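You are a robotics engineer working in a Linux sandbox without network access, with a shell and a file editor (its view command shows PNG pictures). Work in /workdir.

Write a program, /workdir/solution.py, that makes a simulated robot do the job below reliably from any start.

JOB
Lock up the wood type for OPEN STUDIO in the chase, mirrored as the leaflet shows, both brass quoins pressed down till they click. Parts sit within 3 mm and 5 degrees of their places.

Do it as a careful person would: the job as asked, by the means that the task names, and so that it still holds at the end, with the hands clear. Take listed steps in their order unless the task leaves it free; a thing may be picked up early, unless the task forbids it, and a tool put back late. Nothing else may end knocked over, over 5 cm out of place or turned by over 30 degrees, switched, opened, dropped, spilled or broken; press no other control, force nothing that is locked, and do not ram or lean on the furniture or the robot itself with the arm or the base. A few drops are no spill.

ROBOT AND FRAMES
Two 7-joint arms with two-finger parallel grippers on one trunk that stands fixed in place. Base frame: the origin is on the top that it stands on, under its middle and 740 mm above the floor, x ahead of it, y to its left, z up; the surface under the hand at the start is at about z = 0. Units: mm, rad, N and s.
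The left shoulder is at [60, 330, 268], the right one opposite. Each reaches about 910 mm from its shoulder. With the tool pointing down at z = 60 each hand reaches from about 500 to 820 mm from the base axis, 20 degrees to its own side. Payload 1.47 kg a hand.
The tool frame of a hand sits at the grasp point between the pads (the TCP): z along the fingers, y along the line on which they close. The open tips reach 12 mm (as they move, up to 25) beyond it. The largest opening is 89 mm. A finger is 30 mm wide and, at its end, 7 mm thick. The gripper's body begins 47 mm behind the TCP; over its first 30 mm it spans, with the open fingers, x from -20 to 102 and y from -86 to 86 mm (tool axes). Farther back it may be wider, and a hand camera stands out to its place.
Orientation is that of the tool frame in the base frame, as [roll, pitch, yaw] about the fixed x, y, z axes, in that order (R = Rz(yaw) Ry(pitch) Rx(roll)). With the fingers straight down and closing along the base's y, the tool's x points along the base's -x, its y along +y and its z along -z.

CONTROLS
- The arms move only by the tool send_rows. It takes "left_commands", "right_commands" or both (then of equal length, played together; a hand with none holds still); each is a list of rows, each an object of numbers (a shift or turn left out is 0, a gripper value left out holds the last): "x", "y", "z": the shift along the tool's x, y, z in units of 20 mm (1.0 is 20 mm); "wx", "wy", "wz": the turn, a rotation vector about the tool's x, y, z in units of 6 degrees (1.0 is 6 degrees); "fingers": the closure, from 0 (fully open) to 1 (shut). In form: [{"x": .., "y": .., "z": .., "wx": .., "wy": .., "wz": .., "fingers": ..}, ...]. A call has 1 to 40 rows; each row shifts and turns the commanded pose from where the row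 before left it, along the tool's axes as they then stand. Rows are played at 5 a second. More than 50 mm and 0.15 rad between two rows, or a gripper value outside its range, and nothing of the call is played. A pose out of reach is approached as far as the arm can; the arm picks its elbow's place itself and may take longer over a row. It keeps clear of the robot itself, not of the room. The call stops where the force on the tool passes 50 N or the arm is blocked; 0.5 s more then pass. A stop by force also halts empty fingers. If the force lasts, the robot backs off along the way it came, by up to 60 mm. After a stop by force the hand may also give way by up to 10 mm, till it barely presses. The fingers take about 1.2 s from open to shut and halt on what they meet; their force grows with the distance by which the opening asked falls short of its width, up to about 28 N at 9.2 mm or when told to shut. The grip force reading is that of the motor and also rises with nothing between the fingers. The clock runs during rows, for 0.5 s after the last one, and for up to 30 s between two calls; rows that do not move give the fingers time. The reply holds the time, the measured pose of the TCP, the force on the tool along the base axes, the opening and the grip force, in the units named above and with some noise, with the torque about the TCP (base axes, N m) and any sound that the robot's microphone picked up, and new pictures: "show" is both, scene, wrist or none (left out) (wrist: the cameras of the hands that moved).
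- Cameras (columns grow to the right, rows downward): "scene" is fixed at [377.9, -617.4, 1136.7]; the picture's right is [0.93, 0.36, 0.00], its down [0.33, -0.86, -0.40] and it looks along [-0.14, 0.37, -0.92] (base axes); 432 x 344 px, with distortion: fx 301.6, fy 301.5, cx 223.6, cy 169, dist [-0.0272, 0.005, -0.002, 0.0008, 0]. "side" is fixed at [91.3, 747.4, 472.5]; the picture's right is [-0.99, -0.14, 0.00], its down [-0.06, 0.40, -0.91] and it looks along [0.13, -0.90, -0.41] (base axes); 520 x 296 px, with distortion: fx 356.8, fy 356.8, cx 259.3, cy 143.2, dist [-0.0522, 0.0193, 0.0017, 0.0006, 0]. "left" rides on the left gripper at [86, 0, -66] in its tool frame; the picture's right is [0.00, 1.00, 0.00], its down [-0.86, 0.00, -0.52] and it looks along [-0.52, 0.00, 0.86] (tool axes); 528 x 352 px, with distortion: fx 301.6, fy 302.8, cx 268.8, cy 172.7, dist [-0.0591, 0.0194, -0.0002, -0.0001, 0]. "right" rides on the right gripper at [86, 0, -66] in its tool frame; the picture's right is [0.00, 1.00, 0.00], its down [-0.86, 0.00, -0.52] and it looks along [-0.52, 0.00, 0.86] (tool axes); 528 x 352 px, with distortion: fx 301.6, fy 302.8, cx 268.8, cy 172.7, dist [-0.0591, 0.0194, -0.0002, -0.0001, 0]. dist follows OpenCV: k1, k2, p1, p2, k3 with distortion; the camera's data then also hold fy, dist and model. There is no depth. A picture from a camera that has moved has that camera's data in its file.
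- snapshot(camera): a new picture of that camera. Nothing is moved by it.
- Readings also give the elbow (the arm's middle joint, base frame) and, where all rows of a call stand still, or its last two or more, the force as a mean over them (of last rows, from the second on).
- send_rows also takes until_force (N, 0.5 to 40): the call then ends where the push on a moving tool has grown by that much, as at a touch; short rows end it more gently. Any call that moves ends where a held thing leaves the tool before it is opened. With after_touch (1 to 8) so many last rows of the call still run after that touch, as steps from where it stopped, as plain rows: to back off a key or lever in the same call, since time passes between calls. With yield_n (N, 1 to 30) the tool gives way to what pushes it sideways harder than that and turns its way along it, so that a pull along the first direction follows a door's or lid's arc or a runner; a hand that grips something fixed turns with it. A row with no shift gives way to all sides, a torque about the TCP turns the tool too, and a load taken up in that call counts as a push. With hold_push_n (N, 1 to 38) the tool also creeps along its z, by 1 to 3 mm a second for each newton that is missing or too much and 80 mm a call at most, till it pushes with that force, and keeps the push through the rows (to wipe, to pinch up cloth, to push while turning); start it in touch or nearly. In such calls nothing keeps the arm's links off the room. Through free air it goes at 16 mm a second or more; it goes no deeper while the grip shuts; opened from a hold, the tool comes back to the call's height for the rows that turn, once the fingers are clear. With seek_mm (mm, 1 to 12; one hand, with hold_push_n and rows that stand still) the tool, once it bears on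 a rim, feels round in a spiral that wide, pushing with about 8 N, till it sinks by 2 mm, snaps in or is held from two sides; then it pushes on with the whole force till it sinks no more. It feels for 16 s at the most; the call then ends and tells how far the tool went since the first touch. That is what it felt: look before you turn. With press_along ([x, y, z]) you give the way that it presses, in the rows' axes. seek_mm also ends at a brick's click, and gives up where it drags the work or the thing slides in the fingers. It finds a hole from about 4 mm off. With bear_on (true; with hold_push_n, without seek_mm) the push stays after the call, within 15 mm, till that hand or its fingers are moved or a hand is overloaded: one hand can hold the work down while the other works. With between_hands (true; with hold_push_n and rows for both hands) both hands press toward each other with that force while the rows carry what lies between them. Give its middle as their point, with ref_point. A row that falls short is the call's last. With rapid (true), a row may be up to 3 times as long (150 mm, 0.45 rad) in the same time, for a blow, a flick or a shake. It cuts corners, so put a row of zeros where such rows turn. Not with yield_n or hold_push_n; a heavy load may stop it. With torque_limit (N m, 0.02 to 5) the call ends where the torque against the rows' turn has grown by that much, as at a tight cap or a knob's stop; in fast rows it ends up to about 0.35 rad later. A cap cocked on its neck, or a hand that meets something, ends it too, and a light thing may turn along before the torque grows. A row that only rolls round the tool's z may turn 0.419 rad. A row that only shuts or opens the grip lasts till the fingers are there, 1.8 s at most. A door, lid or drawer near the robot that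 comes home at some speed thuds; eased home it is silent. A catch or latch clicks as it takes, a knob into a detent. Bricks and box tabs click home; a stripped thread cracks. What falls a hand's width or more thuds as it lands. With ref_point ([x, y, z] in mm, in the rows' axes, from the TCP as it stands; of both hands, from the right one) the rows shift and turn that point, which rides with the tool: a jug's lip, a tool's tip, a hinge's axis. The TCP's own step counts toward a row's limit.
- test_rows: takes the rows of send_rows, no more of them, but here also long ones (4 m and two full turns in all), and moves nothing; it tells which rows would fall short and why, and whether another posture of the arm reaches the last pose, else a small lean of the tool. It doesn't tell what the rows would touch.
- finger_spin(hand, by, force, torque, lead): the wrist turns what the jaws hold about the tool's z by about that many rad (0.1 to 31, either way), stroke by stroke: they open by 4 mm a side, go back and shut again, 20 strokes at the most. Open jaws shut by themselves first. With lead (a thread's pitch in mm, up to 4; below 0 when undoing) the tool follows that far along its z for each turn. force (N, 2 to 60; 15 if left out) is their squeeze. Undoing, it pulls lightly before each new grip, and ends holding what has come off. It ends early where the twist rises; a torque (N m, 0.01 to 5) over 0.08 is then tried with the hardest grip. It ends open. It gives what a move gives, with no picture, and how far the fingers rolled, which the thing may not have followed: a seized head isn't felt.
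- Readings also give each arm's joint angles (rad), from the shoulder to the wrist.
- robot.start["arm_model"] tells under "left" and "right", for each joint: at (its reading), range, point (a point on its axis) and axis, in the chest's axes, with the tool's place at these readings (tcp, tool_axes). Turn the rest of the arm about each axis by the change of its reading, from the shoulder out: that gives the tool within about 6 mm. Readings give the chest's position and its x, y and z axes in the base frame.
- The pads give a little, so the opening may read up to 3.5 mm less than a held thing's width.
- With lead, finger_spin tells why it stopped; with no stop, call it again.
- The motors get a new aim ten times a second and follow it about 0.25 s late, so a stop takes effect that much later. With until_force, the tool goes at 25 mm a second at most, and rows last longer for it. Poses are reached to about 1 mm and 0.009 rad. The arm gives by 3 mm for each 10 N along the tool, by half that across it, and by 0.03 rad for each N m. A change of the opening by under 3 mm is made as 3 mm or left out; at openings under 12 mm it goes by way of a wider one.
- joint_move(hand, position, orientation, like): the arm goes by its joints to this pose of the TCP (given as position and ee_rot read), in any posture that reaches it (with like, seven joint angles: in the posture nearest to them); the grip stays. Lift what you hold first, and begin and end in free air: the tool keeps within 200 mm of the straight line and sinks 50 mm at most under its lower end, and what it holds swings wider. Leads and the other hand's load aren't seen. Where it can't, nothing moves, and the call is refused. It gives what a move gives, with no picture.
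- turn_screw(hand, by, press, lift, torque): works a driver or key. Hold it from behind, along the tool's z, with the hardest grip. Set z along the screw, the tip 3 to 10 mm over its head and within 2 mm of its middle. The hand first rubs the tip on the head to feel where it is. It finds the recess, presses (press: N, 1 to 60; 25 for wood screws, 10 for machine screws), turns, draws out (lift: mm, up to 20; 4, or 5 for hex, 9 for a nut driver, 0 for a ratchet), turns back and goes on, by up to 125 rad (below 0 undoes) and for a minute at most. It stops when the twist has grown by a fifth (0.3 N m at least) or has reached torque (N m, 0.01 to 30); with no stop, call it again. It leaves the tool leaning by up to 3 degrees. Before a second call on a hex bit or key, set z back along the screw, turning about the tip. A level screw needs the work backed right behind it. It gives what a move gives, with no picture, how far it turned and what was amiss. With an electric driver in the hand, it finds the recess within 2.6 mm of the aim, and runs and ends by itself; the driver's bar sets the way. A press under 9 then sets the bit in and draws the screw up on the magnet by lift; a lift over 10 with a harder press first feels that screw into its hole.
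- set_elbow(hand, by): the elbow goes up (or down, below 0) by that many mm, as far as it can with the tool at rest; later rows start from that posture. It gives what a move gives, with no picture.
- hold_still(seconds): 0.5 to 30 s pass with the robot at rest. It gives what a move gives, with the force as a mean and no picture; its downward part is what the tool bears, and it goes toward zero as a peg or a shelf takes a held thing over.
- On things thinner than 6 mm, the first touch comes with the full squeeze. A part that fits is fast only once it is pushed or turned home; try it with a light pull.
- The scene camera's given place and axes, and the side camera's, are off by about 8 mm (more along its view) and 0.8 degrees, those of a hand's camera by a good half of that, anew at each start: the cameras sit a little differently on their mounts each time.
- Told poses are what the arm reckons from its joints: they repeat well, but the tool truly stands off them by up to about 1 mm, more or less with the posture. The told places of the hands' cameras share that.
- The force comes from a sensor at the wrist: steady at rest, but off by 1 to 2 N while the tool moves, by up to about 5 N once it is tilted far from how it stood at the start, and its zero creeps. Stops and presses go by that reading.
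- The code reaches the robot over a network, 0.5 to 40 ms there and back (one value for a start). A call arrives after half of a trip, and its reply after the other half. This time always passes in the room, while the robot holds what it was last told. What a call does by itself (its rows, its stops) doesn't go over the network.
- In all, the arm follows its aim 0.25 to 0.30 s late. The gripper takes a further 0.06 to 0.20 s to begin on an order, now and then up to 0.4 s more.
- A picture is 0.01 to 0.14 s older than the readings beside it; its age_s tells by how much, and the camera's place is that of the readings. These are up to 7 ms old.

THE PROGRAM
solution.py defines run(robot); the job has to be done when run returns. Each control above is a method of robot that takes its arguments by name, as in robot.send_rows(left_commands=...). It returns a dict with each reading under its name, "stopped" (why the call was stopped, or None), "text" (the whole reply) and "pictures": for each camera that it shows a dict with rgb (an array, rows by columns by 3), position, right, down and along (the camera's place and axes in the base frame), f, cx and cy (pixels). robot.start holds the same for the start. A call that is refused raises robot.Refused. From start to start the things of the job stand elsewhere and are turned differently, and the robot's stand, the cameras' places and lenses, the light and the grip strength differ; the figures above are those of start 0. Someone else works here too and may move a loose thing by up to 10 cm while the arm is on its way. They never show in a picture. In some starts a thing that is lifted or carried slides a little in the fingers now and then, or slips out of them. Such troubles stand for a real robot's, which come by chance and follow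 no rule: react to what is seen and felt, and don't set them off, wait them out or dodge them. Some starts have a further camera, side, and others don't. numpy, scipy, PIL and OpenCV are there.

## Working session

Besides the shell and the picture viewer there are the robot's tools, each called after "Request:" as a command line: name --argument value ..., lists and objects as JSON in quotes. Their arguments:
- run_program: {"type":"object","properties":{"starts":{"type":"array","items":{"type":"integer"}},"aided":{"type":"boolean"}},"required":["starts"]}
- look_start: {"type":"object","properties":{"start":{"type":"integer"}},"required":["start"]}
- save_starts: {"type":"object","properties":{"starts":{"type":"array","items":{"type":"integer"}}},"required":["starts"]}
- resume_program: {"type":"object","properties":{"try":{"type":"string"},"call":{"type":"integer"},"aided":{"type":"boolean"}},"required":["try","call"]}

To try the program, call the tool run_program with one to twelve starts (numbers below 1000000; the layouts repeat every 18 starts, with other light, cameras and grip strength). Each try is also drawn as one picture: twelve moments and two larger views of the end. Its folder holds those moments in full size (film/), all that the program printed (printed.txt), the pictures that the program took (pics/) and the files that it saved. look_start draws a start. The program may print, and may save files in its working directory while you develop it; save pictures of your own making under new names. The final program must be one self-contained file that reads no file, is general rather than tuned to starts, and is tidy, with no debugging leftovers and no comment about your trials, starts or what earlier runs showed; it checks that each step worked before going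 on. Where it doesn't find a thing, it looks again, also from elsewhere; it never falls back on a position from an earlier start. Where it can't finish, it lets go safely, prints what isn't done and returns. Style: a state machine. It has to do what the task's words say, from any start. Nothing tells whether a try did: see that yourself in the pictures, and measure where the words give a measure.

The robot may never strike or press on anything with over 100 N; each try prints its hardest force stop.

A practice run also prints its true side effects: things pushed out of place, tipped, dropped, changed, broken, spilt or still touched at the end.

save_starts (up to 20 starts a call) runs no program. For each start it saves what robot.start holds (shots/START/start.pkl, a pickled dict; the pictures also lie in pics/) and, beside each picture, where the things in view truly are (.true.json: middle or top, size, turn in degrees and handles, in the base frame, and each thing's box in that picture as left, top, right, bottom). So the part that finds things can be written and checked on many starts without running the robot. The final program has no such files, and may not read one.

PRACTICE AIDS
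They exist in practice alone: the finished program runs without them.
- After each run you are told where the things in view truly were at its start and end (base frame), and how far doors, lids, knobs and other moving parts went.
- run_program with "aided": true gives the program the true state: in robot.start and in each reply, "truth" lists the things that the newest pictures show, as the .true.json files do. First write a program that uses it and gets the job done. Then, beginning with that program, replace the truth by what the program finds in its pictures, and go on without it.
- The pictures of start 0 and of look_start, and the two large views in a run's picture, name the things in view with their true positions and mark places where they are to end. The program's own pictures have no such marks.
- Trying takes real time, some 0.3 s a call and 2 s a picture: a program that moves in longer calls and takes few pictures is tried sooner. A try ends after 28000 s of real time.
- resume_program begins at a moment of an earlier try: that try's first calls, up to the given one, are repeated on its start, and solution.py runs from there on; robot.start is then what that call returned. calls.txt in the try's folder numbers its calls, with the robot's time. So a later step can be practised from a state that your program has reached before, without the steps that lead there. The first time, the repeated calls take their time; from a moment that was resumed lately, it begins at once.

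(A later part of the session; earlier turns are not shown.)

```bash
cd /workdir && cat src/d_finding.py
```

```text
# ------------------------------------------------------------------------------------ finding things

TABLE = Box.between((-30, -870, -40), (770, 870, 0))
SURE, LIKELY, UNLIKE = 0.8, 0.7, 0.5    # scores of a match
HUES = dict(dark=(10, 34), wood=(37, 56), brass=(44, 90))


@dataclass(eq=False)
class Part:
    """A part as last seen. `score` says how well it matched, `grain` is that picture's mm per pixel."""
    kind: Kind
    pose: np.ndarray
    score: float = 0.0
    grain: float = 9.0
    whole: bool = False     # none of it was hidden

    @property
    def doubt(self):
        """How easily it may have been taken for another part."""
        return self.grain + 2 * (not self.whole)

    @property
    def middle(self):
        return self.pose[:3, 3]

    @property
    def up(self):
        """The normal of its uppermost side."""
        axis = self.pose[:3, np.argmax(np.abs(self.pose[2, :3]))]
        return axis * np.sign(axis[2])

    @property
    def perched(self):
        """Whether it lies on or against something rather than flat on the table or the stone."""
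        return self.up[2] < 0.9995 or self.box.bounds()[0][2] > STONE_HEIGHT + 5

    @property
    def box(self):
        return self.kind.box.placed(self.pose)

    @property
    def body(self):
        return self.kind.body.placed(self.pose)


def window_round(view, box, border):
    """The first pixel and the one past the last of the picture's piece that holds the box."""
    pixels = view.project(box.corners())
    return (np.clip(np.int32(pixels.min(0)) - border, 0, view.size),
            np.clip(np.int32(pixels.max(0)) + border + 1, 0, view.size))


def drawing(view, kind, pose, low, high):
    """The part drawn into a piece of the picture: a layer each for ground, letter face, letter flanks and sides."""
    eye = apply(inverse(pose), view.eye)
    faces = [face for face in kind.faces if np.cross(face[1] - face[0], face[2] - face[1]) @ (eye - face[0]) > 0]
    labels = np.zeros(3 * (high - low)[::-1], np.uint8)
    for label, face in enumerate(faces, 3):
        view.paint(labels, [apply(pose, face)], label, low, 3)
    body, facing = labels > 0, eye[2] > kind.size[2] / 2
    for depth in np.linspace(RELIEF, 0, 4) if kind.glyph else ():
        rings = [apply(pose, np.c_[ring, np.full(len(ring), kind.size[2] / 2 - depth)]) for ring in kind.glyph]
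        relief = np.zeros_like(labels)
        view.paint(relief, rings, 1, low, 3)
        labels[(relief > 0) & (facing | ~body)] = 1 if facing and depth == 0 else 2
    return np.stack([cv2.resize(np.uint8(labels == label) * 255, tuple(high - low), interpolation=cv2.INTER_AREA)
                     for label in range(3 + len(faces))], -1) / np.float32(255)


def likeness(view, kind, pose, screens=()):
    """How much of the picture round this pose the part's faces explain, each with one colour, from 0 to 1."""
    low, high = window_round(view, kind.box.placed(pose), 5)
    if (high - low < 12).any():
        return 0.0
    layers = drawing(view, kind, pose, low, high)
    outline = layers[..., 0] < 0.5
    use = cv2.dilate(np.uint8(outline), np.ones((9, 9))) > 0
    core = apply(pose, kind.core)
    for screen in itertools.chain(view.screens, screens):
        mask = np.zeros(use.shape, np.uint8)
        view.paint_box(mask, screen, low)
        if mask.any():
            use &= (cv2.dilate(mask, np.ones((3, 3))) == 0) | (outline & ~screen.hides(core, view.eye).any())
    if (use & outline).sum() < 60:
        return 0.0
    window = np.s_[low[1]:high[1], low[0]:high[0]]
    rgb, chromas = view.rgb[window][use], view.chroma[window][use]
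    lengthwise = np.argwhere(use)[:, ::-1] @ np.diff(view.project(apply(pose, [-Y, Y])), axis=0)[0]
    shading = np.vander((lengthwise - lengthwise.mean()) / (lengthwise.std() + 1e-6), 3 if kind.size[1] > 100 else 1)
    # A plain part among neighbours has little ground round it to stand out from: grey makes up for that.
    lacking = 0 if kind.glyph else max(0, int(0.3 * use.sum()) - (use & ~outline).sum())
    total = unexplained = 0.0
    for blur, seen, weight in (1.0, rgb.mean(1, keepdims=True), 0), (1.4, 1.5 * np.diff(rgb, axis=1), lacking):
        drawn = cv2.GaussianBlur(layers, (0, 0), blur)[use]
        basis = (drawn[:, :, None] * shading[:, None]).reshape(len(drawn), -1)
        total += (seen.mean(0) ** 2).sum() * weight / (1 + weight / len(seen))
        seen = seen - shading @ np.linalg.lstsq(shading, seen, rcond=None)[0]
        colours = np.linalg.solve(basis.T @ basis + 0.05 * np.eye(basis.shape[1]), basis.T @ seen)
        unexplained += ((seen - basis @ colours) ** 2).sum()
        total += (seen ** 2).sum() + 9 * len(seen)
    matter = drawn[:, 3:].sum(1) ** 4
    chroma = matter @ chromas / max(matter.sum(), 1e-6)
    least, most = HUES[kind.stuff]
    off_hue = max(least - heading(chroma), heading(chroma) - most)
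    fitting = ramp(chroma.sum(), 0.08, 0.2) * (1 - 0.4 * ramp(off_hue, 0, 10))
    if kind.glyph and drawn[:, 1].max() > 0.7:
        ink = drawn[:, 1] ** 4 @ chromas / (drawn[:, 1] ** 4).sum()
        fitting *= 0.6 + 0.4 * ramp(ink[0] - chroma[0] if kind.name == 'star' else (chroma - ink).sum(), 0, 0.08)
    if kind.glyph and pose[2, 2] < 0.8:
        # A letter on a shaded side hardly shows but by its lack of the wood's colour.
        fitting *= max(0.0, 1 - 2 * matter @ (1 - view.warm[window][use]) / max(matter.sum(), 1e-6))
    return fitting * (1 - unexplained / total)


def in_sight(view, kind, pose, screens, rim):
    """The share of a part's top, widened by a rim, that the picture shows."""
    up = np.abs(pose[2, :3]) == np.abs(pose[2, :3]).max()
    top = Box(pose @ shift(*up * np.sign(pose[2, :3]) * kind.size / 2), ~up * (kind.size / 2 + rim))
    return view.shows(top.surface(7), screens).mean()


def match(views, kind, pose, spread, reaches, screens=(), axes=np.eye(4)):
    """Fits a part to the pictures from a pose near the true one."""
    pose, support, count = fit_pose(views, kind.edges, pose, spread, reaches, screens, axes, kind.unhidden)
    look = np.mean([likeness(view, kind, pose, screens) for view in views])
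    return Part(kind, pose, 0.7 * look + 0.3 * support if count >= 20 else 0.0,
                min(view.grain(pose[:3, 3]) for view in views),
                any(in_sight(view, kind, pose, screens, 4) > 0.97 for view in views))


def match_held(view, tool, load, behind):
    """Finds a part in the jaws, which let it slide along the pads and turn about the closing line."""
    kind, open_view = load.kind, copy.copy(view)
    open_view.screens = []
    low, high = window_round(view, Box(tool @ shift(*load.middle), kind.extent(load.pose) / 2 + (14, 0, 12)), 3)
    window = np.s_[low[1]:high[1], low[0]:high[0]]
    reward = np.where(open_view.covered(behind, 2)[window], 0.3, 1.0)
    # The hand's shadow and the glare on brass leave little colour.
    tinge = view.warm[window] if kind.glyph else ramp(view.chroma[window].sum(2), 0, 0.16) * (1 - view.red[window])

    def evidence(pose, warm=None):
        """How far the colours within the part's outline speak for it; at best, if none are given."""
        layers = drawing(view, kind, pose, low, high)
        matter, letter = layers[..., 3:].sum(2), layers[..., 1:3].sum(2)
        if warm is None:
            return (reward * matter + 0.4 * letter).sum() + 1
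        stain = warm * (kind.name != 'star')
        return (matter * (reward * warm - (1 - warm)) + letter * (0.4 - 1.4 * stain)).sum()

    def fit(change, spread, reaches):
        pose, support, count = fit_pose([open_view], kind.edges, tool @ change @ load.pose, spread, reaches,
                                        axes=tool, sieve=kind.unhidden)
        share = evidence(pose, tinge) / max(expected, evidence(pose))
        pose = inverse(tool) @ pose
        doubt = np.abs(pose - load.pose)[:3, 3] @ (0.02, 0, 0.005) + 0.004 * angle_between(pose, load.pose)
        return Part(kind, pose, 0.7 * share + 0.3 * support - doubt if count >= 20 else 0.0, view.grain(tool[:3, 3]))

    expected = evidence(tool @ load.pose)
    best = fit(np.eye(4), SAGGING, (3, 2, 1.5, 1, 1))
    for x, z, angle in itertools.product((0, 5, -5), (0, 4, 8), (0, 12, -12, 28, -28)):
        if best.score < SURE:
            other = fit(shift(x, 0, z) @ turn(Y, angle), SLIDING if x else SAGGING, (6, 4, 3, 2, 1.5, 1))
            best = max(best, other, key=lambda part: part.score)
    return best


def footprints(view, ground, ignored, screens, step=1.5):
    """Rectangles (pose, width, length) of the wood or brass things that stand on a level, and if each is seen whole."""
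    rim = view.at_height(rectangle(0, 0, *view.size), ground)[:, :2]
    low = np.maximum(np.maximum(rim.min(0), view.eye[:2] - 500), TABLE.corners().min(0)[:2])
    high = np.minimum(np.minimum(rim.max(0), view.eye[:2] + 500), TABLE.corners().max(0)[:2])
    if (high - low < 20).any():
        return []
    grid = np.stack(np.meshgrid(*(np.arange(a, b, step) for a, b in zip(low, high)), [ground]), -1)[:, :, 0]
    warm = np.float32(view.warm * ~ignored)
    blind = np.float32(view.covered(screens))
    disc = cv2.getStructuringElement(cv2.MORPH_ELLIPSE, (7, 7))
    standing, unseen = np.ones(grid.shape[:2], np.uint8), np.zeros(grid.shape[:2], np.uint8)
    for height in (1, 8, 15):
        pixels = view.project(grid + height * Z)
        out = ~view.inside(pixels, 1) | (view.sample(pixels, blind) > 0.5)
        standing &= cv2.morphologyEx(np.uint8((view.sample(pixels, warm) > 0.4) & ~out), cv2.MORPH_CLOSE, disc)
        unseen |= out
    unseen = cv2.dilate(unseen, disc)
    count, labels, stats, _ = cv2.connectedComponentsWithStats(standing)
    found = []
    for label in np.flatnonzero(stats[1:, cv2.CC_STAT_AREA] * step ** 2 > 170) + 1:
        cells = labels == label
        centre, (width, length), angle = cv2.minAreaRect(np.float32(grid[cells][:, :2]))
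        if width > length:
            width, length, angle = length, width, angle + 90
        halo = 4 * view.grain(np.array([*centre, ground])) - step
        found.append((shift(*centre, ground) @ turn(Z, angle), width - halo, length - halo, not unseen[cells].any()))
    return found


def unlike_poses(kind, poses):
    """The poses, less those that look like an earlier one."""
    kept = []
    for pose in poses:
        if all(distance(pose, other) > 2 or angle_between(kind.nearest_alike(pose, other), other) > 3 for other in kept):
            kept.append(pose)
    return kept


def identify(view, footprint, width, length, fallen=(), screens=()):
    """The parts that could stand on this footprint, the best match first. Kinds in `fallen` may lie any way up."""
    reach = max(2.5, 4 / view.grain(footprint[:3, 3]))
    options = []
    for kind in KINDS:
        rests = kind.rests if kind in fallen else kind.rests[:1 if kind.glyph else 2]
        lies = [turn(Z, yaw) @ rest for rest in rests for yaw in (0, 90, 180, 270)]
        lies = [lie for lie in lies if (np.abs(kind.extent(lie)[:2] - (width, length)) < (10, 12)).all()]
        options += [match([view], kind, footprint @ shift(z=kind.extent(lie)[2] / 2) @ lie, FLAT, (reach, 2, 1.2), screens)
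                    for lie in unlike_poses(kind, lies)]
    return sorted(options, key=lambda part: -part.score)


def strangeness(view, parts):
    """How much each pixel speaks for or against a thing of wood or brass other than these parts."""
    expected = np.uint8(view.covered([part.body for part in parts], 1))
    for part in parts:
        if part.kind.glyph and part.pose[2, 2] > 0.9:
            top = part.pose @ shift(z=part.kind.size[2] / 2)
            view.paint(expected, [apply(top, np.c_[ring, np.zeros(len(ring))]) for ring in part.kind.glyph], 0)
    return np.float32(view.warm * np.where(expected, 0.5, 1.5) - 0.5)


def likely_poses(views, kind, near, parts, ground, screens, step=3.0):
    """Poses near a point, at any slant, at which a part would fill out the strange patches in all the pictures."""
    span = 100 + kind.size[1] / 2
    low = near * (1, 1, 0) - (span, span, 2 * step)
    cells = np.moveaxis(np.mgrid[:2 * span:step, :2 * span:step, :90:step], 0, -1) + low
    columns = cells.reshape(-1, *cells.shape[2:])
    votes = np.array([view.sample(view.project(columns), strangeness(view, parts)) * view.shows(columns, screens)
                      for view in views]).reshape(-1, *cells.shape[:3])
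    sunk = np.max([-thing.gap(cells) for thing in ground + [part.box for part in parts]], 0)
    field = (votes.min(0) + votes.mean(0)) / 2 * (sunk < 1) - np.clip(sunk / 3, 0, 2) - cells[..., 2] / 1500
    points = np.r_[kind.body.surface(8), Box(kind.body.pose, kind.body.half - 5).surface(8)]

    def worth(poses):
        return map_coordinates(field, ((apply(poses, points) - low) / step).T, order=1, cval=-1).mean(0)

    chance = np.random.default_rng(0)
    weight = np.maximum(field.ravel(), 1e-3) ** 2
    poses = np.tile(np.eye(4), (6000, 1, 1))
    poses[:, :3, 3] = chance.choice(cells.reshape(-1, 3), len(poses), p=weight / weight.sum())
    poses[:, :3, :3] = Rotation.from_quat(chance.normal(size=(len(poses), 4))).as_matrix()
    poses = poses[np.argsort(-worth(poses))[:120]]
    for scale in np.geomspace(1, 0.1, 40):
        nudges = np.tile(np.eye(4), (len(poses), 8, 1, 1))
        turns = chance.normal(size=(7 * len(poses), 3)) * scale * 8 / kind.size[[1, 0, 1]]
        nudges[:, 1:, :3, :3] = Rotation.from_rotvec(turns).as_matrix().reshape(-1, 7, 3, 3)
        nudges[:, 1:, :3, 3] = chance.normal(size=(len(poses), 7, 3)) * scale * 4
        trials = poses[:, None] @ nudges
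        poses = trials[np.arange(len(poses)), worth(trials.reshape(-1, 4, 4)).reshape(-1, 8).argmax(1)]
    distinct = []
    for pose in poses[np.argsort(-worth(poses))]:
        if all(kind.box.placed(other).gap(kind.box.placed(pose).corners()).max() > 5 for other in distinct):
            distinct.append(pose)
    return distinct[:8]


def find_fallen(views, kind, near, parts, ground, screens):
    """The best match for a part that has come to lie on or against other things."""
    screens = screens + [part.body for part in parts]
    poses = likely_poses(views, kind, near, parts, ground, screens)
    if kind.size[1] > 100:
        # How a bar is rolled hardly shows in its outline; mostly it is level across.
        poses += [pose @ turn(Y, np.degrees(np.arctan2(pose[2, 0], pose[2, 2]))) for pose in poses]
    starts = [pose @ turn(Z, flip) @ turn(Y, roll) for pose in poses for flip in (0, 180) for roll in (0, 90, 180, 270)]
    fits = [match(views, kind, pose, FREE, (7, 5, 3, 2, 1.5), screens) for pose in unlike_poses(kind, starts)]
    fits.sort(key=lambda fit: -fit.score)
    fits += [match(views, kind, fit.pose, FREE, (5, 3, 2, 1.5, 1), screens) for fit in fits[:5]]
    return max(fits, key=lambda fit: fit.score)


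def find_chase(views):
    """The chase's rough pose from its red head bar, or None."""
    best, pose = 0.0, None
    for view in views:
        count, labels, stats, _ = cv2.connectedComponentsWithStats(np.uint8((view.red > 0.9) & (view.rgb[..., 0] > 70)))
        for label in np.flatnonzero(stats[1:, cv2.CC_STAT_AREA] > 40) + 1:
            points = view.at_height(np.argwhere(labels == label)[:, ::-1], STONE_HEIGHT + WALL_HEIGHT)
            centre, (width, length), angle = cv2.minAreaRect(np.float32(points[:, :2]))
            if width > length:
                width, length, angle = length, width, angle + 90
            if abs(length - WIDTH) > 25 or not 8 < width < 40 or TABLE.gap(np.array([*centre, 0])) > 0:
                continue
            for yaw in (angle + 90, angle - 90):
                guess = shift(*centre, STONE_HEIGHT) @ turn(Z, yaw) @ shift(WIDTH / 2, -WALL / 2)
                guess, support, seen = fit_pose([view], CHASE_EDGES, guess, LOOSE, (5, 4, 3, 2, 1.5, 1))
                worth = (support - 0.35) * seen / np.linalg.norm(view.eye - guess[:3, 3])
                if worth > best:
                    best, pose = worth, shift(*guess[:2, 3], STONE_HEIGHT) @ turn(Z, heading(guess[:2, 0]))
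    return pose


def find_leaflet(views, chase):
    """The pose of the leaflet that stands beyond the chase's head, or None."""
    edges = SHEET_EDGES.only(SHEET_EDGES.first[:, 2] > 0.1)
    inner, outer = (edges.point[::2] + k * edges.second[::2] for k in (-5, 9))
    ahead = chase @ shift(-WIDTH / 2, 0, -STONE_HEIGHT) @ turn(Z, 90)
    grid = np.stack(np.meshgrid(np.arange(50, 260, 7), np.arange(-200, 200, 7), [0]), -1).reshape(-1, 1, 3)
    lights = [np.where(view.covered([STONE.placed(chase)], 2), np.nan, np.log(cv2.blur(view.rgb[..., 2], (3, 3)) + 8))
              for view in views]
    best, pose = -np.inf, None
    for yaw in range(-20, 21, 2):
        total = 0
        for view, light in zip(views, lights):
            a, b = (view.project(apply(ahead, grid + apply(turn(Z, yaw), ring))) for ring in (inner, outer))
            contrast = np.nan_to_num(np.clip(view.sample(a, light) - view.sample(b, light), -0.3, 0.3) - 0.1)
            total = total + (contrast * view.inside(a) * view.inside(b)).sum(1)
        if total.max() > best:
            best, pose = total.max(), ahead @ shift(*grid[total.argmax(), 0]) @ turn(Z, yaw)
    return fit_pose(views, SHEET_EDGES, pose, FLAT, (6, 4, 3, 3))[0] if best > 2 else None


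def calibrate(shots, chase):
    """A hand camera's pose on its tool and the chase's pose, from (view, tool pose) pairs that show the chase."""
    sightings = []
    for view, tool in shots:
        guess = find_chase([view])
        guess = chase if guess is None else guess
        walls = [box.placed(guess) for box in WALLS + LUGS]
        pose = fit_pose([view], CHASE_EDGES, guess, LOOSE, (6, 4, 3, 2))[0]
        for reaches in (3, 2, 1.5), (1.5, 1, 1):
            pose, support, count = fit_pose([view], CHASE_EDGES, pose, FREE, reaches, walls)
            walls = [box.placed(pose) for box in WALLS + LUGS]
        edges, outline = view.visible_edges(CHASE_EDGES.placed(pose), walls)
        pixel, normal, offset, strength = view.find_edges(edges, outline, 1.5)
        good = (strength > 0.4) & (np.abs(offset) < 1.2)
        if support > 0.5 and good.sum() > 80:
            sightings.append((view, tool, apply(inverse(pose), edges.point[good]), normal[good],
                              (pixel + normal * offset[:, None])[good]))
    if len(sightings) < 3:
        return None

    def unpack(x):
        return CAMERA @ twist(x[:6]), chase @ twist([x[6], x[7], 0, 0, 0, x[8]])

    def misfit(x):
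        mount, pose = unpack(x)
        slack = x[9:].reshape(-1, 3)
        errors = [x[:3] / 8, x[3:6] / 0.015, x[9:] / 0.25]
        for (view, tool, points, normal, pixel), own in zip(sightings, slack):
            view.pose = moved(tool, own) @ mount
            errors.append(((view.project(apply(pose, points)) - pixel) * normal).sum(1) / 0.7)
        return np.concatenate(errors)

    return unpack(least_squares(misfit, np.zeros(9 + 3 * len(sightings)), loss='soft_l1', x_scale='jac').x)
```

```bash
cd /workdir && cat src/e_arm.py src/f_bench.py
```

```text
# ------------------------------------------------------------------------------------ the arms

OPEN = 88.8
FINGER_HALF_WIDTH, PLATE, RIB = 15.0, 6.7, 13.3
DOWN = turn(Y, 180)
CAMERA = shift(86.5, 0, -66.5) @ turn(Z, 90) @ turn(X, -31.13)
ROW_SHIFT, ROW_TURN, ROWS_PER_CALL = 45.0, 0.14, 40
UPPER_ARM, FOREARM = np.array([52.5, 293.0]), np.array([-77.5, 342.6])
WRIST_BACK, WRIST_ASIDE, ARM_RADIUS = 247.0, 76.0, 55.0


class Trouble(Exception):
    """A step did not go as planned."""


def tip_reach(opening):
    """How far the fingertips stand beyond the TCP."""
    return np.sqrt(55 ** 2 - (opening / 2 - 9) ** 2) - 30.04


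def finger_boxes(opening):
    tip, boxes = tip_reach(opening), []
    for side in (1, -1):
        inner = side * opening / 2
        boxes += [Box.between((-FINGER_HALF_WIDTH, inner, tip - 42), (FINGER_HALF_WIDTH, inner + side * PLATE, tip)),
                  Box.between((-9, inner, tip - 44), (9, inner + side * RIB, tip - 8))]
    return boxes


def palm_boxes(opening):
    links = [Box.between((-18, side * opening / 2, -90), (18, side * (opening / 2 + 42), tip_reach(opening) - 44))
             for side in (1, -1)]
    return links + [Box.between((-20, -55, -77), (20, 55, -47)), Box.between((-38, -55, -160), (38, 55, -77)),
                    Box.between((20, -25, -95), (102, 25, -47))]


@lru_cache(maxsize=None)
def hand_points(opening, fine):
    return np.concatenate([box.surface(4 if fine else 15) for box in finger_boxes(opening)] +
                          [box.surface(12 if fine else 30) for box in palm_boxes(opening)])


def pointing(yaw, lean=0.0):
    """The tool pointing down; at yaw 0 its camera is toward the robot, and a lean above 0 raises the camera."""
    return turn(Z, yaw) @ DOWN @ turn(Y, lean)


def solve_arm(shoulder, poses):
    """The elbow-up posture for each tool pose.

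    Returns the joint angles (as of a right arm), points along the arm, and the margin to what it can't do.
    """
    poses = np.reshape(poses, (-1, 4, 4))
    along, closing = poses[:, :3, 2], poses[:, :3, 1]
    hub = poses[:, :3, 3] - WRIST_BACK * along - shoulder
    upper, fore = np.linalg.norm(UPPER_ARM), np.linalg.norm(FOREARM)
    aside = unit(hub * (1, 1, 0))
    for _ in range(14):
        wrist = hub - WRIST_ASIDE * aside
        out, span = unit(wrist * (1, 1, 0)), np.linalg.norm(wrist, axis=1)
        radius = (wrist * out).sum(1)
        slope = np.arctan2(radius, wrist[:, 2])
        rise = slope - np.arccos(np.clip((upper ** 2 + span ** 2 - fore ** 2) / (2 * upper * span), -1, 1))
        fall = slope + np.arccos(np.clip((fore ** 2 + span ** 2 - upper ** 2) / (2 * fore * span), -1, 1))
        pitch = fall - np.arctan2(*FOREARM)
        axis = np.sin(pitch)[:, None] * out + np.cos(pitch)[:, None] * Z
        hinge = unit(np.cross(axis, along))
        unsettled = np.linalg.norm(np.cross(hinge, -along) - aside, axis=1)
        aside = unit(0.4 * aside + np.cross(hinge, -along))
    across, second = np.cross(Z, out), rise - np.arctan2(*UPPER_ARM)
    joints = np.degrees(np.stack([
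        np.arctan2(out[:, 1], out[:, 0]), second, 0 * second, pitch - second,
        np.arctan2(-(hinge * np.cross(across, axis)).sum(1), (hinge * across).sum(1)),
        np.arccos(np.clip((axis * along).sum(1), -1, 1)),
        np.arctan2(-(closing * aside).sum(1), -(closing * hinge).sum(1))], 1))
    margin = np.min([(632 - span) / 3, (radius - 100) / 2, 150 - np.abs(joints[:, 0]), 177 - joints[:, 3],
                     110 - np.abs(joints[:, 4]), joints[:, 5] - 22, 160 - joints[:, 5], 165 - np.abs(joints[:, 6]),
                     60 - 2000 * unsettled], 0)
    elbow = upper * (np.sin(rise)[:, None] * out + np.cos(rise)[:, None] * Z)
    points = [hub + 70 * along, hub, wrist] + [wrist + share * (elbow - wrist) for share in (0.2, 0.4, 0.6, 0.8, 1)]
    return joints, shoulder + np.stack(points, 1), margin


def yaw_and_lean(pose):
    """Splits a tool's orientation into a yaw and the rotation vector of its lean, which turns with that yaw."""
    upright = Rotation.from_matrix((pose @ DOWN)[:3, :3])
    yaw = 2 * np.degrees(np.arctan2(*upright.as_quat()[2:]))
    return yaw, (Rotation.from_euler('z', -yaw, degrees=True) * upright).as_rotvec()


def line(start, goal, step):
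    """Poses along the straight way, no more than `step` apart."""
    count = int(np.ceil(max(distance(start, goal) / step, np.radians(angle_between(start, goal)) / ROW_TURN, 1e-3)))
    return [blend(start, goal, (k + 1) / count) for k in range(count)]


def rows_along(start, path):
    rows = []
    for before, pose in zip([start, *path], path):
        step = np.r_[(inverse(before) @ pose)[:3, 3] / 20, np.degrees(rotation_between(before, pose)) / 6]
        rows.append(dict(zip(('x', 'y', 'z', 'wx', 'wy', 'wz'), map(float, step))))
    return rows


class Hand:
    """One arm with its gripper and camera."""

    def __init__(self, robot, name):
        self.robot, self.name = robot, name
        self.side = 1 if name == 'left' else -1
        self.shoulder = np.add(robot.start['chest position'], robot.start['arm_model'][name]['point'][1])
        self.mount = CAMERA
        self.offset = np.zeros(3)   # from the told TCP to the true one, as the chase shows it
        self.load = None            # the part held, with its pose in the tool's frame
        self.parked = False
        self.read(robot.start)
        self.aim = self.told

    def read(self, reply):
        self.reply = reply
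        self.told = frame(Rotation.from_euler('xyz', reply[f'{self.name}_ee_rot']).as_matrix(),
                          reply[f'{self.name}_position'])
        self.width = float(np.clip(reply[f'{self.name}_width'], 0, OPEN))
        self.joints = np.degrees(reply[f'{self.name}_joint angles']) * np.resize([-self.side, 1], 7)

    @property
    def pose(self):
        return moved(self.told, self.offset)

    @property
    def target(self):
        """The commanded pose, from which the next row starts."""
        return moved(self.aim, self.offset)

    def margin(self, poses):
        return solve_arm(self.shoulder, poses)[2]

    def wind(self, poses):
        """How far the last joint stands turned at each pose."""
        return solve_arm(self.shoulder, poses)[0][:, 6]

    def sweep(self, start, vias, goal, wind=None):
        """Poses, a row apart, from start to goal by way of some points, with the wrist turning within its range."""
        stops = np.array([start[:3, 3], *vias, goal[:3, 3]])
        lengths = np.r_[0, np.cumsum(np.linalg.norm(np.diff(stops, axis=0), axis=1) + 1e-3)]
        share = np.linspace(0, 1, 901)
        points = np.stack([np.interp(share * lengths[-1], lengths, column) for column in stops.T], 1)
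        bearing = np.unwrap(heading(points - self.shoulder), period=360)
        winds = self.wind([start, goal])
        ends = []
        for pose, at, wound in zip((start, goal), bearing[[0, -1]], (winds[0] if wind is None else wind, winds[1])):
            yaw, lean = yaw_and_lean(pose)
            ends.append(np.r_[180 - wound + wrap(yaw - at - 180 + wound), lean])
        mixed = ends[0] + share[:, None] * (ends[1] - ends[0])
        turns = Rotation.from_euler('z', (bearing + mixed[:, 0])[:, None], degrees=True) * Rotation.from_rotvec(mixed[:, 1:])
        effort = np.r_[0, np.cumsum(np.maximum((turns[:-1].inv() * turns[1:]).magnitude() / ROW_TURN,
                                               np.linalg.norm(np.diff(points, axis=0), axis=1) / ROW_SHIFT) + 1e-9)]
        count = int(np.ceil(effort[-1] * 1.06))
        chosen = np.abs(effort - effort[-1] * np.arange(1, count + 1)[:, None] / count).argmin(1)
        return [frame(rotation, point) @ DOWN for rotation, point in zip(turns[chosen].as_matrix(), points[chosen])]

    def would_reach(self, path):
        """Asks the robot whether it can follow the path."""
        every = int(np.ceil(len(path) / ROWS_PER_CALL))
        rows = rows_along(self.target, path[::-1][::every][::-1])
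        return 'fall short' not in self.robot.test_rows(**{f'{self.name}_commands': rows})['text']

    def follow(self, path, opening=None, **options):
        """Plays a path, one pose a row, and tells whether it got to the end."""
        self.parked = False
        path = [pose for before, after in zip([self.target, *path], path) for pose in line(before, after, ROW_SHIFT)]
        for first in range(0, len(path), ROWS_PER_CALL):
            piece = path[first:first + ROWS_PER_CALL]
            rows = rows_along(self.target, piece)
            if opening is not None:
                rows[0]['fingers'] = float(np.clip(1 - opening / OPEN, 0, 1))
            if first + ROWS_PER_CALL < len(path):
                settings = {name: value for name, value in options.items() if name != 'show'}
            else:
                settings = options
            self.read(self.robot.send_rows(**{f'{self.name}_commands': rows}, **settings))
            planned = moved(piece[-1], -self.offset)
            if self.reply['stopped'] or any('out of reach' in name for name in self.reply):
                self.aim = self.told
                return False
            if distance(planned, self.told) > 12 or angle_between(planned, self.told) > 4:
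                self.aim = planned
                return False
            self.aim = blend(planned, self.told, min(1.0, 0.25 + distance(planned, self.aim) / 200))
        return True

    def move(self, goal, step=ROW_SHIFT, **options):
        if not self.follow(line(self.target, goal, step), **options):
            raise Trouble(f'the {self.name} hand stopped on its way: {self.reply["stopped"] or "out of reach"}')

    def feel(self, goal, way, force, beyond=0.0, slow=0.0, step=0.5):
        """Goes that way to the goal and `beyond` it till it meets something, creeping over the last stretch.

        Returns how far short of the goal it ended. An early stop may be noise, so it has to come twice.
        """
        end, short, path = moved(goal, beyond * way), np.inf, []
        while True:
            start = path[-1] if path else self.target
            brake = blend(start, end, max(0.0, 1 - slow / max(distance(start, end), 1e-3)))
            self.follow(path + line(start, brake, 5) + line(brake, end, step), until_force=force)
            before, short = short, (goal - self.pose)[:3, 3] @ way
            if short < 1.5 or before - short < 1.2 or 'as was asked' not in (self.reply['stopped'] or ''):
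                return short
            path = line(self.target, moved(self.target, min(4.0, short + beyond) * way), 0.6)

    def grip(self, opening):
        self.follow([self.target], opening)

    def picture(self):
        """A new picture from the hand's camera, with the fingers marked as in the way."""
        if self.name not in (self.reply.get('pictures') or {}) or self.reply is self.robot.start:
            self.follow([self.target], show='wrist')
        view = self.view_of(self.reply['pictures'][self.name])
        self.reply = dict(self.reply, pictures={})
        return view

    def view_of(self, picture):
        opening = self.width + (2 if self.load else 0)
        boxes = finger_boxes(opening) + palm_boxes(opening)[:2]
        return View(picture, self.pose @ self.mount, [box.placed(self.pose) for box in boxes])

    def lift_elbow(self):
        """Raises the elbow, with the tool at rest, if it has sunk to one side."""
        sunk = solve_arm(self.shoulder, self.told)[1][0, -1, 2] - self.reply[f'{self.name}_elbow'][2]
        if sunk > 25:
            self.read(self.robot.set_elbow(hand=self.name, by=float(sunk)))
            self.aim = self.told

    def straighten(self):
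        """Brings the elbow back over the arm if it has swung aside or the wrist has flipped."""
        if max(abs(self.joints[2]), abs(self.joints[4])) > 25:
            like = np.radians(solve_arm(self.shoulder, self.told)[0][0] * np.resize([-self.side, 1], 7))
            try:
                self.read(self.robot.joint_move(
                    hand=self.name, position=self.told[:3, 3].tolist(), like=like.tolist(),
                    orientation=Rotation.from_matrix(self.told[:3, :3]).as_euler('xyz').tolist()))
                self.aim = self.told
            except self.robot.Refused:
                print(f'the {self.name} arm keeps its posture')

# ------------------------------------------------------------------------------------ what lies where

MAST = [Column((0, 0), 54, 75), Box.between((-125, -36, 50), (74, 36, 115)),
        Box.between((-26, -26, 0), (26, 26, 1000), shift(-15, 0, 100) @ turn(Y, -13.2))]
ROWS = (('star', 'O', 'P', 'E', 'N', 'star'), ('S', 'T', 'U', 'D', 'I', 'O'))


@dataclass(eq=False)
class Slot:
    """A place in the forme. Its part goes home `toward` what it bears on and `along` that into the corner."""
    kind: Kind
    pose: np.ndarray
    toward: np.ndarray
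    along: np.ndarray
    part: Part = None
    locked: bool = False
    owed: tuple = ()    # the ways in which it is still to be pushed, however it looks
    pushes: int = 0
    tries: int = 0

    @property
    def is_quoin(self):
        return self.kind.stuff == 'brass'


def forme():
    """The leaflet's steps in their order; each row reads from right to left."""
    slots, y = [], 0.0
    for names, spacer in zip(ROWS, (REGLET, LONG_BAR)):
        x = 0.0
        for name in names:
            width = BLOCKS[name].size[0]
            slots.append(Slot(BLOCKS[name], shift(x - width / 2, y - BLOCK_LENGTH / 2, BLOCK_HEIGHT / 2), Y, X))
            x -= width
        thickness, length, height = spacer.size
        x = -length
        slots.append(Slot(spacer, shift(x / 2, y - BLOCK_LENGTH - thickness / 2, height / 2) @ turn(Z, 90), Y, X))
        y -= BLOCK_LENGTH + thickness
    thickness, length, height = SHORT_BAR.size
    slots.append(Slot(SHORT_BAR, shift(x - thickness / 2, -length / 2, height / 2), X, Y))
    height = LONG_QUOIN.size[2]
    slots.append(Slot(LONG_QUOIN, shift(x / 2, (y - DEPTH) / 2, height / 2) @ turn(Z, 90), Y, X))
    slots.append(Slot(SHORT_QUOIN, shift((x - thickness - WIDTH) / 2, -length / 2, height / 2), X, Y))
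    return slots


class Bench:
    """All that is known about the table and the things on it."""

    def __init__(self, hands):
        self.hands = hands
        self.chase = self.leaflet = None
        self.slots = forme()
        self.loose = []
        self.leads = []         # places where something showed that could not be made out
        self.mishaps = []       # (kind, place) of the parts that fell and have not been looked for
        self.fallen = set()     # kinds that may lie any way up
        self.stands = list(MAST)
        for hand in hands:
            self.stands += [Column(hand.shoulder, 64, 25), Column(hand.shoulder, 50, 320)]
        low, high = TABLE.bounds()
        self.cells = np.stack(np.meshgrid(np.arange(low[0] + 20, high[0], 30), np.arange(low[1] + 20, high[1], 30), [10]),
                              -1).reshape(-1, 3)
        self.seen = np.zeros(len(self.cells), bool)
        self.curiosity = np.ones(len(self.cells))

    def place_of(self, slot):
        return self.chase @ slot.pose

    def outward(self, way):
        """A direction in the chase as the base frame has it."""
        return self.chase[:3, :3] @ way

    def error(self, slot, part=None):
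        """The offset (chase axes) and the turn by which a part, by default its own, stands off a slot."""
        place = self.place_of(slot)
        pose = slot.kind.nearest_alike((part or slot.part).pose, place)
        return (pose - place)[:3, 3] @ self.chase[:3, :3], angle_between(pose, place)

    def parts(self):
        return self.loose + [slot.part for slot in self.slots if slot.part]

    def tall_things(self):
        leaflet = [] if self.leaflet is None else [Box(self.leaflet @ box.pose, box.half + 4) for box in LEAFLET]
        return self.stands + leaflet

    def ironwork(self):
        return [] if self.chase is None else [box.placed(self.chase) for box in WALLS + LUGS + [STONE]]

    def on_stone(self, point):
        return STONE.placed(self.chase).gap(point * (1, 1, 0) + STONE_HEIGHT / 2 * Z) < 0

    def nearby(self, points):
        """Whether points lie on the piece of the table that belongs to the job."""
        off = np.linalg.norm(points - apply(self.chase, CHASE_MIDDLE), axis=-1)
        return (off < 630) & (TABLE.gap(points * (1, 1, 0) - Z) < 0)

    def fixed_screens(self, with_stone):
        """What may hide a part from a camera, other parts aside."""
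        leaflet = [] if self.leaflet is None else [box.placed(self.leaflet) for box in LEAFLET]
        posts = [Box(stand.pose, stand.half * (0.8, 0.8, 1)) for stand in self.stands]
        iron = [Box(box.pose, box.half - 0.3) for box in self.ironwork()]
        return leaflet + posts + (iron if with_stone else iron[:-1])

    def screens(self, point, without=None):
        """What may hide a part that lies at this point from a camera."""
        return self.fixed_screens(not self.on_stone(point)) + [p.body for p in self.parts() if p is not without]

    def fixtures(self):
        return [Box(TABLE.pose, TABLE.half + (900, 900, 0))] + self.tall_things() + self.ironwork()

    def obstacles(self, without=None):
        """All that must not be touched, the table first."""
        return self.fixtures() + [part.box for part in self.parts() if part is not without]

    def align(self, hand, view, extra=()):
        """Corrects the hand's own idea of where it is by the chase in its picture."""
        screens = [box.placed(self.chase) for box in WALLS + LUGS] + [part.body for part in self.parts()] + list(extra)
        spread = np.array([1.0, 1.0, 1e-3, 1e-5, 1e-5, 1e-5])
        pose, support, count = fit_pose([view], CHASE_EDGES, self.chase, spread, (3, 2, 1.5, 1), screens)
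        if support > 0.5 and count > 50 and view.grain(apply(pose, CHASE_MIDDLE)) < 1.0:
            change = (self.chase - pose)[:3, 3]
            hand.offset = hand.offset + change
            view.pose = moved(view.pose, change)
            view.screens = [box.placed(shift(*change)) for box in view.screens]

    def track(self, view, part, starts=(), possible=lambda fit: True):
        """Follows a known part into a new picture, from its last pose or else from other starts.

        Returns None where too little of it is in sight.
        """
        kind, screens = part.kind, self.screens(part.middle, part)
        if in_sight(view, kind, part.pose, screens, -2) < 0.6 or view.grain(part.middle) > 1.9:
            return None
        reach = max(2.0, (1.5 + 2 * part.grain) / view.grain(part.middle))
        best = Part(kind, part.pose)
        for start in [part.pose, *starts]:
            fit = match([view], kind, start, FLAT, (reach, 0.7 * reach, 0.5 * reach, 1.5, 1), screens)
            if possible(fit) and fit.score - 0.003 * distance(fit.pose, part.pose) > best.score:
                best = fit
            if kind.glyph and best.score > SURE:
                break
        return best

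    def observe(self, view, focus=None):
        """Brings the loose parts up to date from a picture. The part in focus is made out anew."""
        for part in list(self.loose):
            around = itertools.product((-4, 0, 4), repeat=2) if part is focus else ()
            fit = self.track(view, part, [shift(x, y) @ part.pose for x, y in around if x or y])
            if fit is None or part.perched and part is not focus:
                continue
            if part.perched:
                vars(part).update(vars(fit))
                if fit.score < UNLIKE:
                    self.drop(part)
                continue
            if fit.score > UNLIKE and (part is focus or fit.doubt < 0.8 * part.doubt):
                fit = self.review(view, part, fit)
            if fit.score < (LIKELY if part is focus else UNLIKE):
                self.lose(part)
            elif part is focus or fit.score > LIKELY and \
                    (fit.doubt < part.doubt or distance(fit.pose, part.pose) > 3 + 3 * fit.doubt):
                vars(part).update(vars(fit))
        self.discover(view)
        self.leads = [lead for lead in self.leads if all(part.box.gap(lead) > 8 for part in self.parts())]
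        corners = self.cells[:, None] + 35 * np.array([X, Y, -X, -Y])
        clear = view.shows(self.cells, self.fixed_screens(False)) & view.shows(corners).all(1)
        self.seen |= clear & (view.grain(self.cells) < 1.6)

    def review(self, view, part, fit):
        """The best account of what lies where a part was tracked to, be it another part or a longer one."""
        screens, ground = self.screens(part.middle, part), fit.box.bounds()[0][2]
        width, length, _ = fit.kind.extent(turn(Z, -yaw_of(fit.pose)) @ fit.pose)
        footprint = shift(*fit.middle[:2], ground) @ turn(Z, yaw_of(fit.pose))
        for larger, *size, whole in self.footprints(view, ground, part):
            if whole and size[1] > max(width, length) + 10 and distance(larger, footprint) < size[1] / 3:
                options = identify(view, larger, *size, self.fallen, screens)
                if options and options[0].score > LIKELY:
                    return options[0]
        return max([fit] + identify(view, footprint, width, length, self.fallen, screens), key=lambda one: one.score)

    def footprints(self, view, ground, without=None):
        """The footprints on the table or on the stone that nothing known accounts for."""
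        parts = [part.body for part in self.parts() if part is not without]
        raised = ground > STONE_HEIGHT / 2
        screens = self.fixed_screens(not raised)
        return [(footprint, width, length, whole)
                for footprint, width, length, whole in footprints(view, ground, view.covered(screens + parts, 3), screens)
                if view.grain(footprint[:3, 3]) < 1.9 and width > 6 and length < 260
                and self.nearby(footprint[:3, 3]) and self.on_stone(footprint[:3, 3]) == raised]

    def discover(self, view):
        """Adds the parts that show in a picture for the first time."""
        for ground in (0.0, STONE_HEIGHT) if self.astray() else (0.0,):
            for footprint, width, length, whole in self.footprints(view, ground):
                options = identify(view, footprint, width, length, self.fallen, self.screens(footprint[:3, 3]))
                if options and options[0].score > (LIKELY if whole else SURE):
                    self.loose.append(options[0])
                elif all(np.linalg.norm(lead - footprint[:3, 3]) > 40 for lead in self.leads):
                    self.leads.append(footprint[:3, 3] + 8 * Z)

    def rummage(self, views, kind, near):
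        """Adds a fallen part that does not lie flat, if the pictures show one."""
        fit = find_fallen(views, kind, near, self.parts(), self.fixtures(), self.fixed_screens(True))
        if fit.score > UNLIKE:
            self.loose.append(fit)

    def surplus(self, kind):
        """How many more parts of a kind are known than the forme needs."""
        held = [hand.load for hand in self.hands if hand.load]
        return sum(part.kind is kind for part in self.parts() + held) - sum(slot.kind is kind for slot in self.slots)

    def astray(self):
        """The kinds of which a part has fallen and is not yet found."""
        return [kind for kind in self.fallen if self.surplus(kind) < 0]

    def lose(self, part):
        """Forgets where a part is and wants its surroundings looked at again."""
        self.loose = [other for other in self.loose if other is not part]
        for slot in self.slots:
            if slot.part is part:
                slot.part, slot.locked = None, False
        near = np.linalg.norm((self.cells - part.middle)[:, :2], axis=1) < 150
        self.seen &= ~near
        self.curiosity[near] = 8

    def drop(self, part):
        """Notes that a part has fallen or tipped over about here."""
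        self.lose(part)
        self.fallen.add(part.kind)
        height = 10 + STONE_HEIGHT * self.on_stone(part.middle)
        self.mishaps.append((part.kind, part.middle * (1, 1, 0) + height * Z))

    def fill(self, slot, part):
        """Notes that a part stands in its slot or only a push away from it."""
        self.loose = [other for other in self.loose if other is not part]
        slot.part, slot.pushes = part, 0
        slot.owed = dict(wood=(slot.toward,), dark=(slot.along, slot.toward), brass=())[slot.kind.stuff]
        self.settle(slot)

    def within_a_push(self, slot, part):
        offset, angle = self.error(slot, part)
        farthest = (2, 2) if slot.is_quoin else (40, 25)
        return angle < 12 and abs(offset[2]) < 2 and \
            all(-3 < -offset @ way < most for way, most in zip((slot.toward, slot.along), farthest))

    def settle(self, slot):
        """Takes a slot's part back to where it bears on its neighbours, if it seems to be beyond that."""
        beyond = np.maximum(self.error(slot)[0], 0) * (1, 1, 0)
        slot.part.pose = moved(slot.part.pose, -self.outward(beyond))

    def check_forme(self, view, focus=None):
        """Brings the parts in the chase up to date from a picture. Tells whether it showed the one in focus."""
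        shown = False
        for slot in self.slots:
            if slot.part and (slot is focus or slot.kind.glyph):
                gaps = itertools.product((0, 4, 9, 15), (0, 4)) if slot is focus else [(0, 0)]
                shown |= self.find_in_slot(view, slot, gaps) and slot is focus
            if slot.part and slot.kind.stuff == 'dark':
                self.gauge(view, slot)
        return shown

    def find_in_slot(self, view, slot, gaps):
        """Looks for a slot's part where it last stood and at these gaps from its place; tells whether it showed."""
        place = slot.kind.nearest_alike(self.place_of(slot), slot.part.pose)
        starts = [moved(place, -self.outward(a * slot.toward + b * slot.along)) for a, b in gaps]
        fit = self.track(view, slot.part, starts, lambda one: self.error(slot, one)[0][:2].max() < 2)
        if fit is None or fit.grain > 1.0 or fit.score < (LIKELY if slot.kind.glyph else UNLIKE):
            return False
        vars(slot.part).update(vars(fit))
        self.settle(slot)
        return True

    def gauge(self, view, slot):
        """Finds by its colour how far a bar stands from its corner, which its edges hardly show."""
        bar, gap = slot.part, -self.error(slot)[0] @ slot.along
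        screens = self.screens(bar.middle, bar)
        if in_sight(view, bar.kind, bar.pose, screens, -1) > 0.97 and view.grain(bar.middle) < 1.0:
            poses = [moved(bar.pose, (gap - other) * self.outward(slot.along)) for other in np.arange(0, gap + 7, 0.8)]
            scores = [likeness(view, bar.kind, pose, screens) - 0.004 * distance(pose, bar.pose) for pose in poses]
            if max(scores) > LIKELY:
                bar.pose = poses[int(np.argmax(scores))]

    def free_spots(self, kind, without=None):
        """Middles of the patches of table that were seen empty."""
        things = [thing for thing in self.obstacles(without)[1:]]
        room = np.min([thing.gap(self.cells) for thing in things] +
                      [np.linalg.norm(self.cells - lead, axis=1) - 40 for lead in self.leads], 0)
        reach = kind.size[1] / 2 + 30
        inland = self.nearby(self.cells[:, None] + (reach + 60) * np.array([X, Y, -X, -Y])).all(1)
        return self.cells[self.seen & inland & (room > reach)] * (1, 1, 0)


def yaw_of(pose):
    """The heading of the first of a part's axes that lies level."""
    return heading(pose[:3, int(abs(pose[2, 0]) > 0.7)])


def levelled(pose):
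    """The way a part lies, squared to the base axes."""
    rotation = (turn(Z, -yaw_of(pose)) @ pose)[:3, :3]
    options = Rotation.create_group('O').as_matrix()
    return frame(options[np.argmax((options * rotation).sum((1, 2)))])
```

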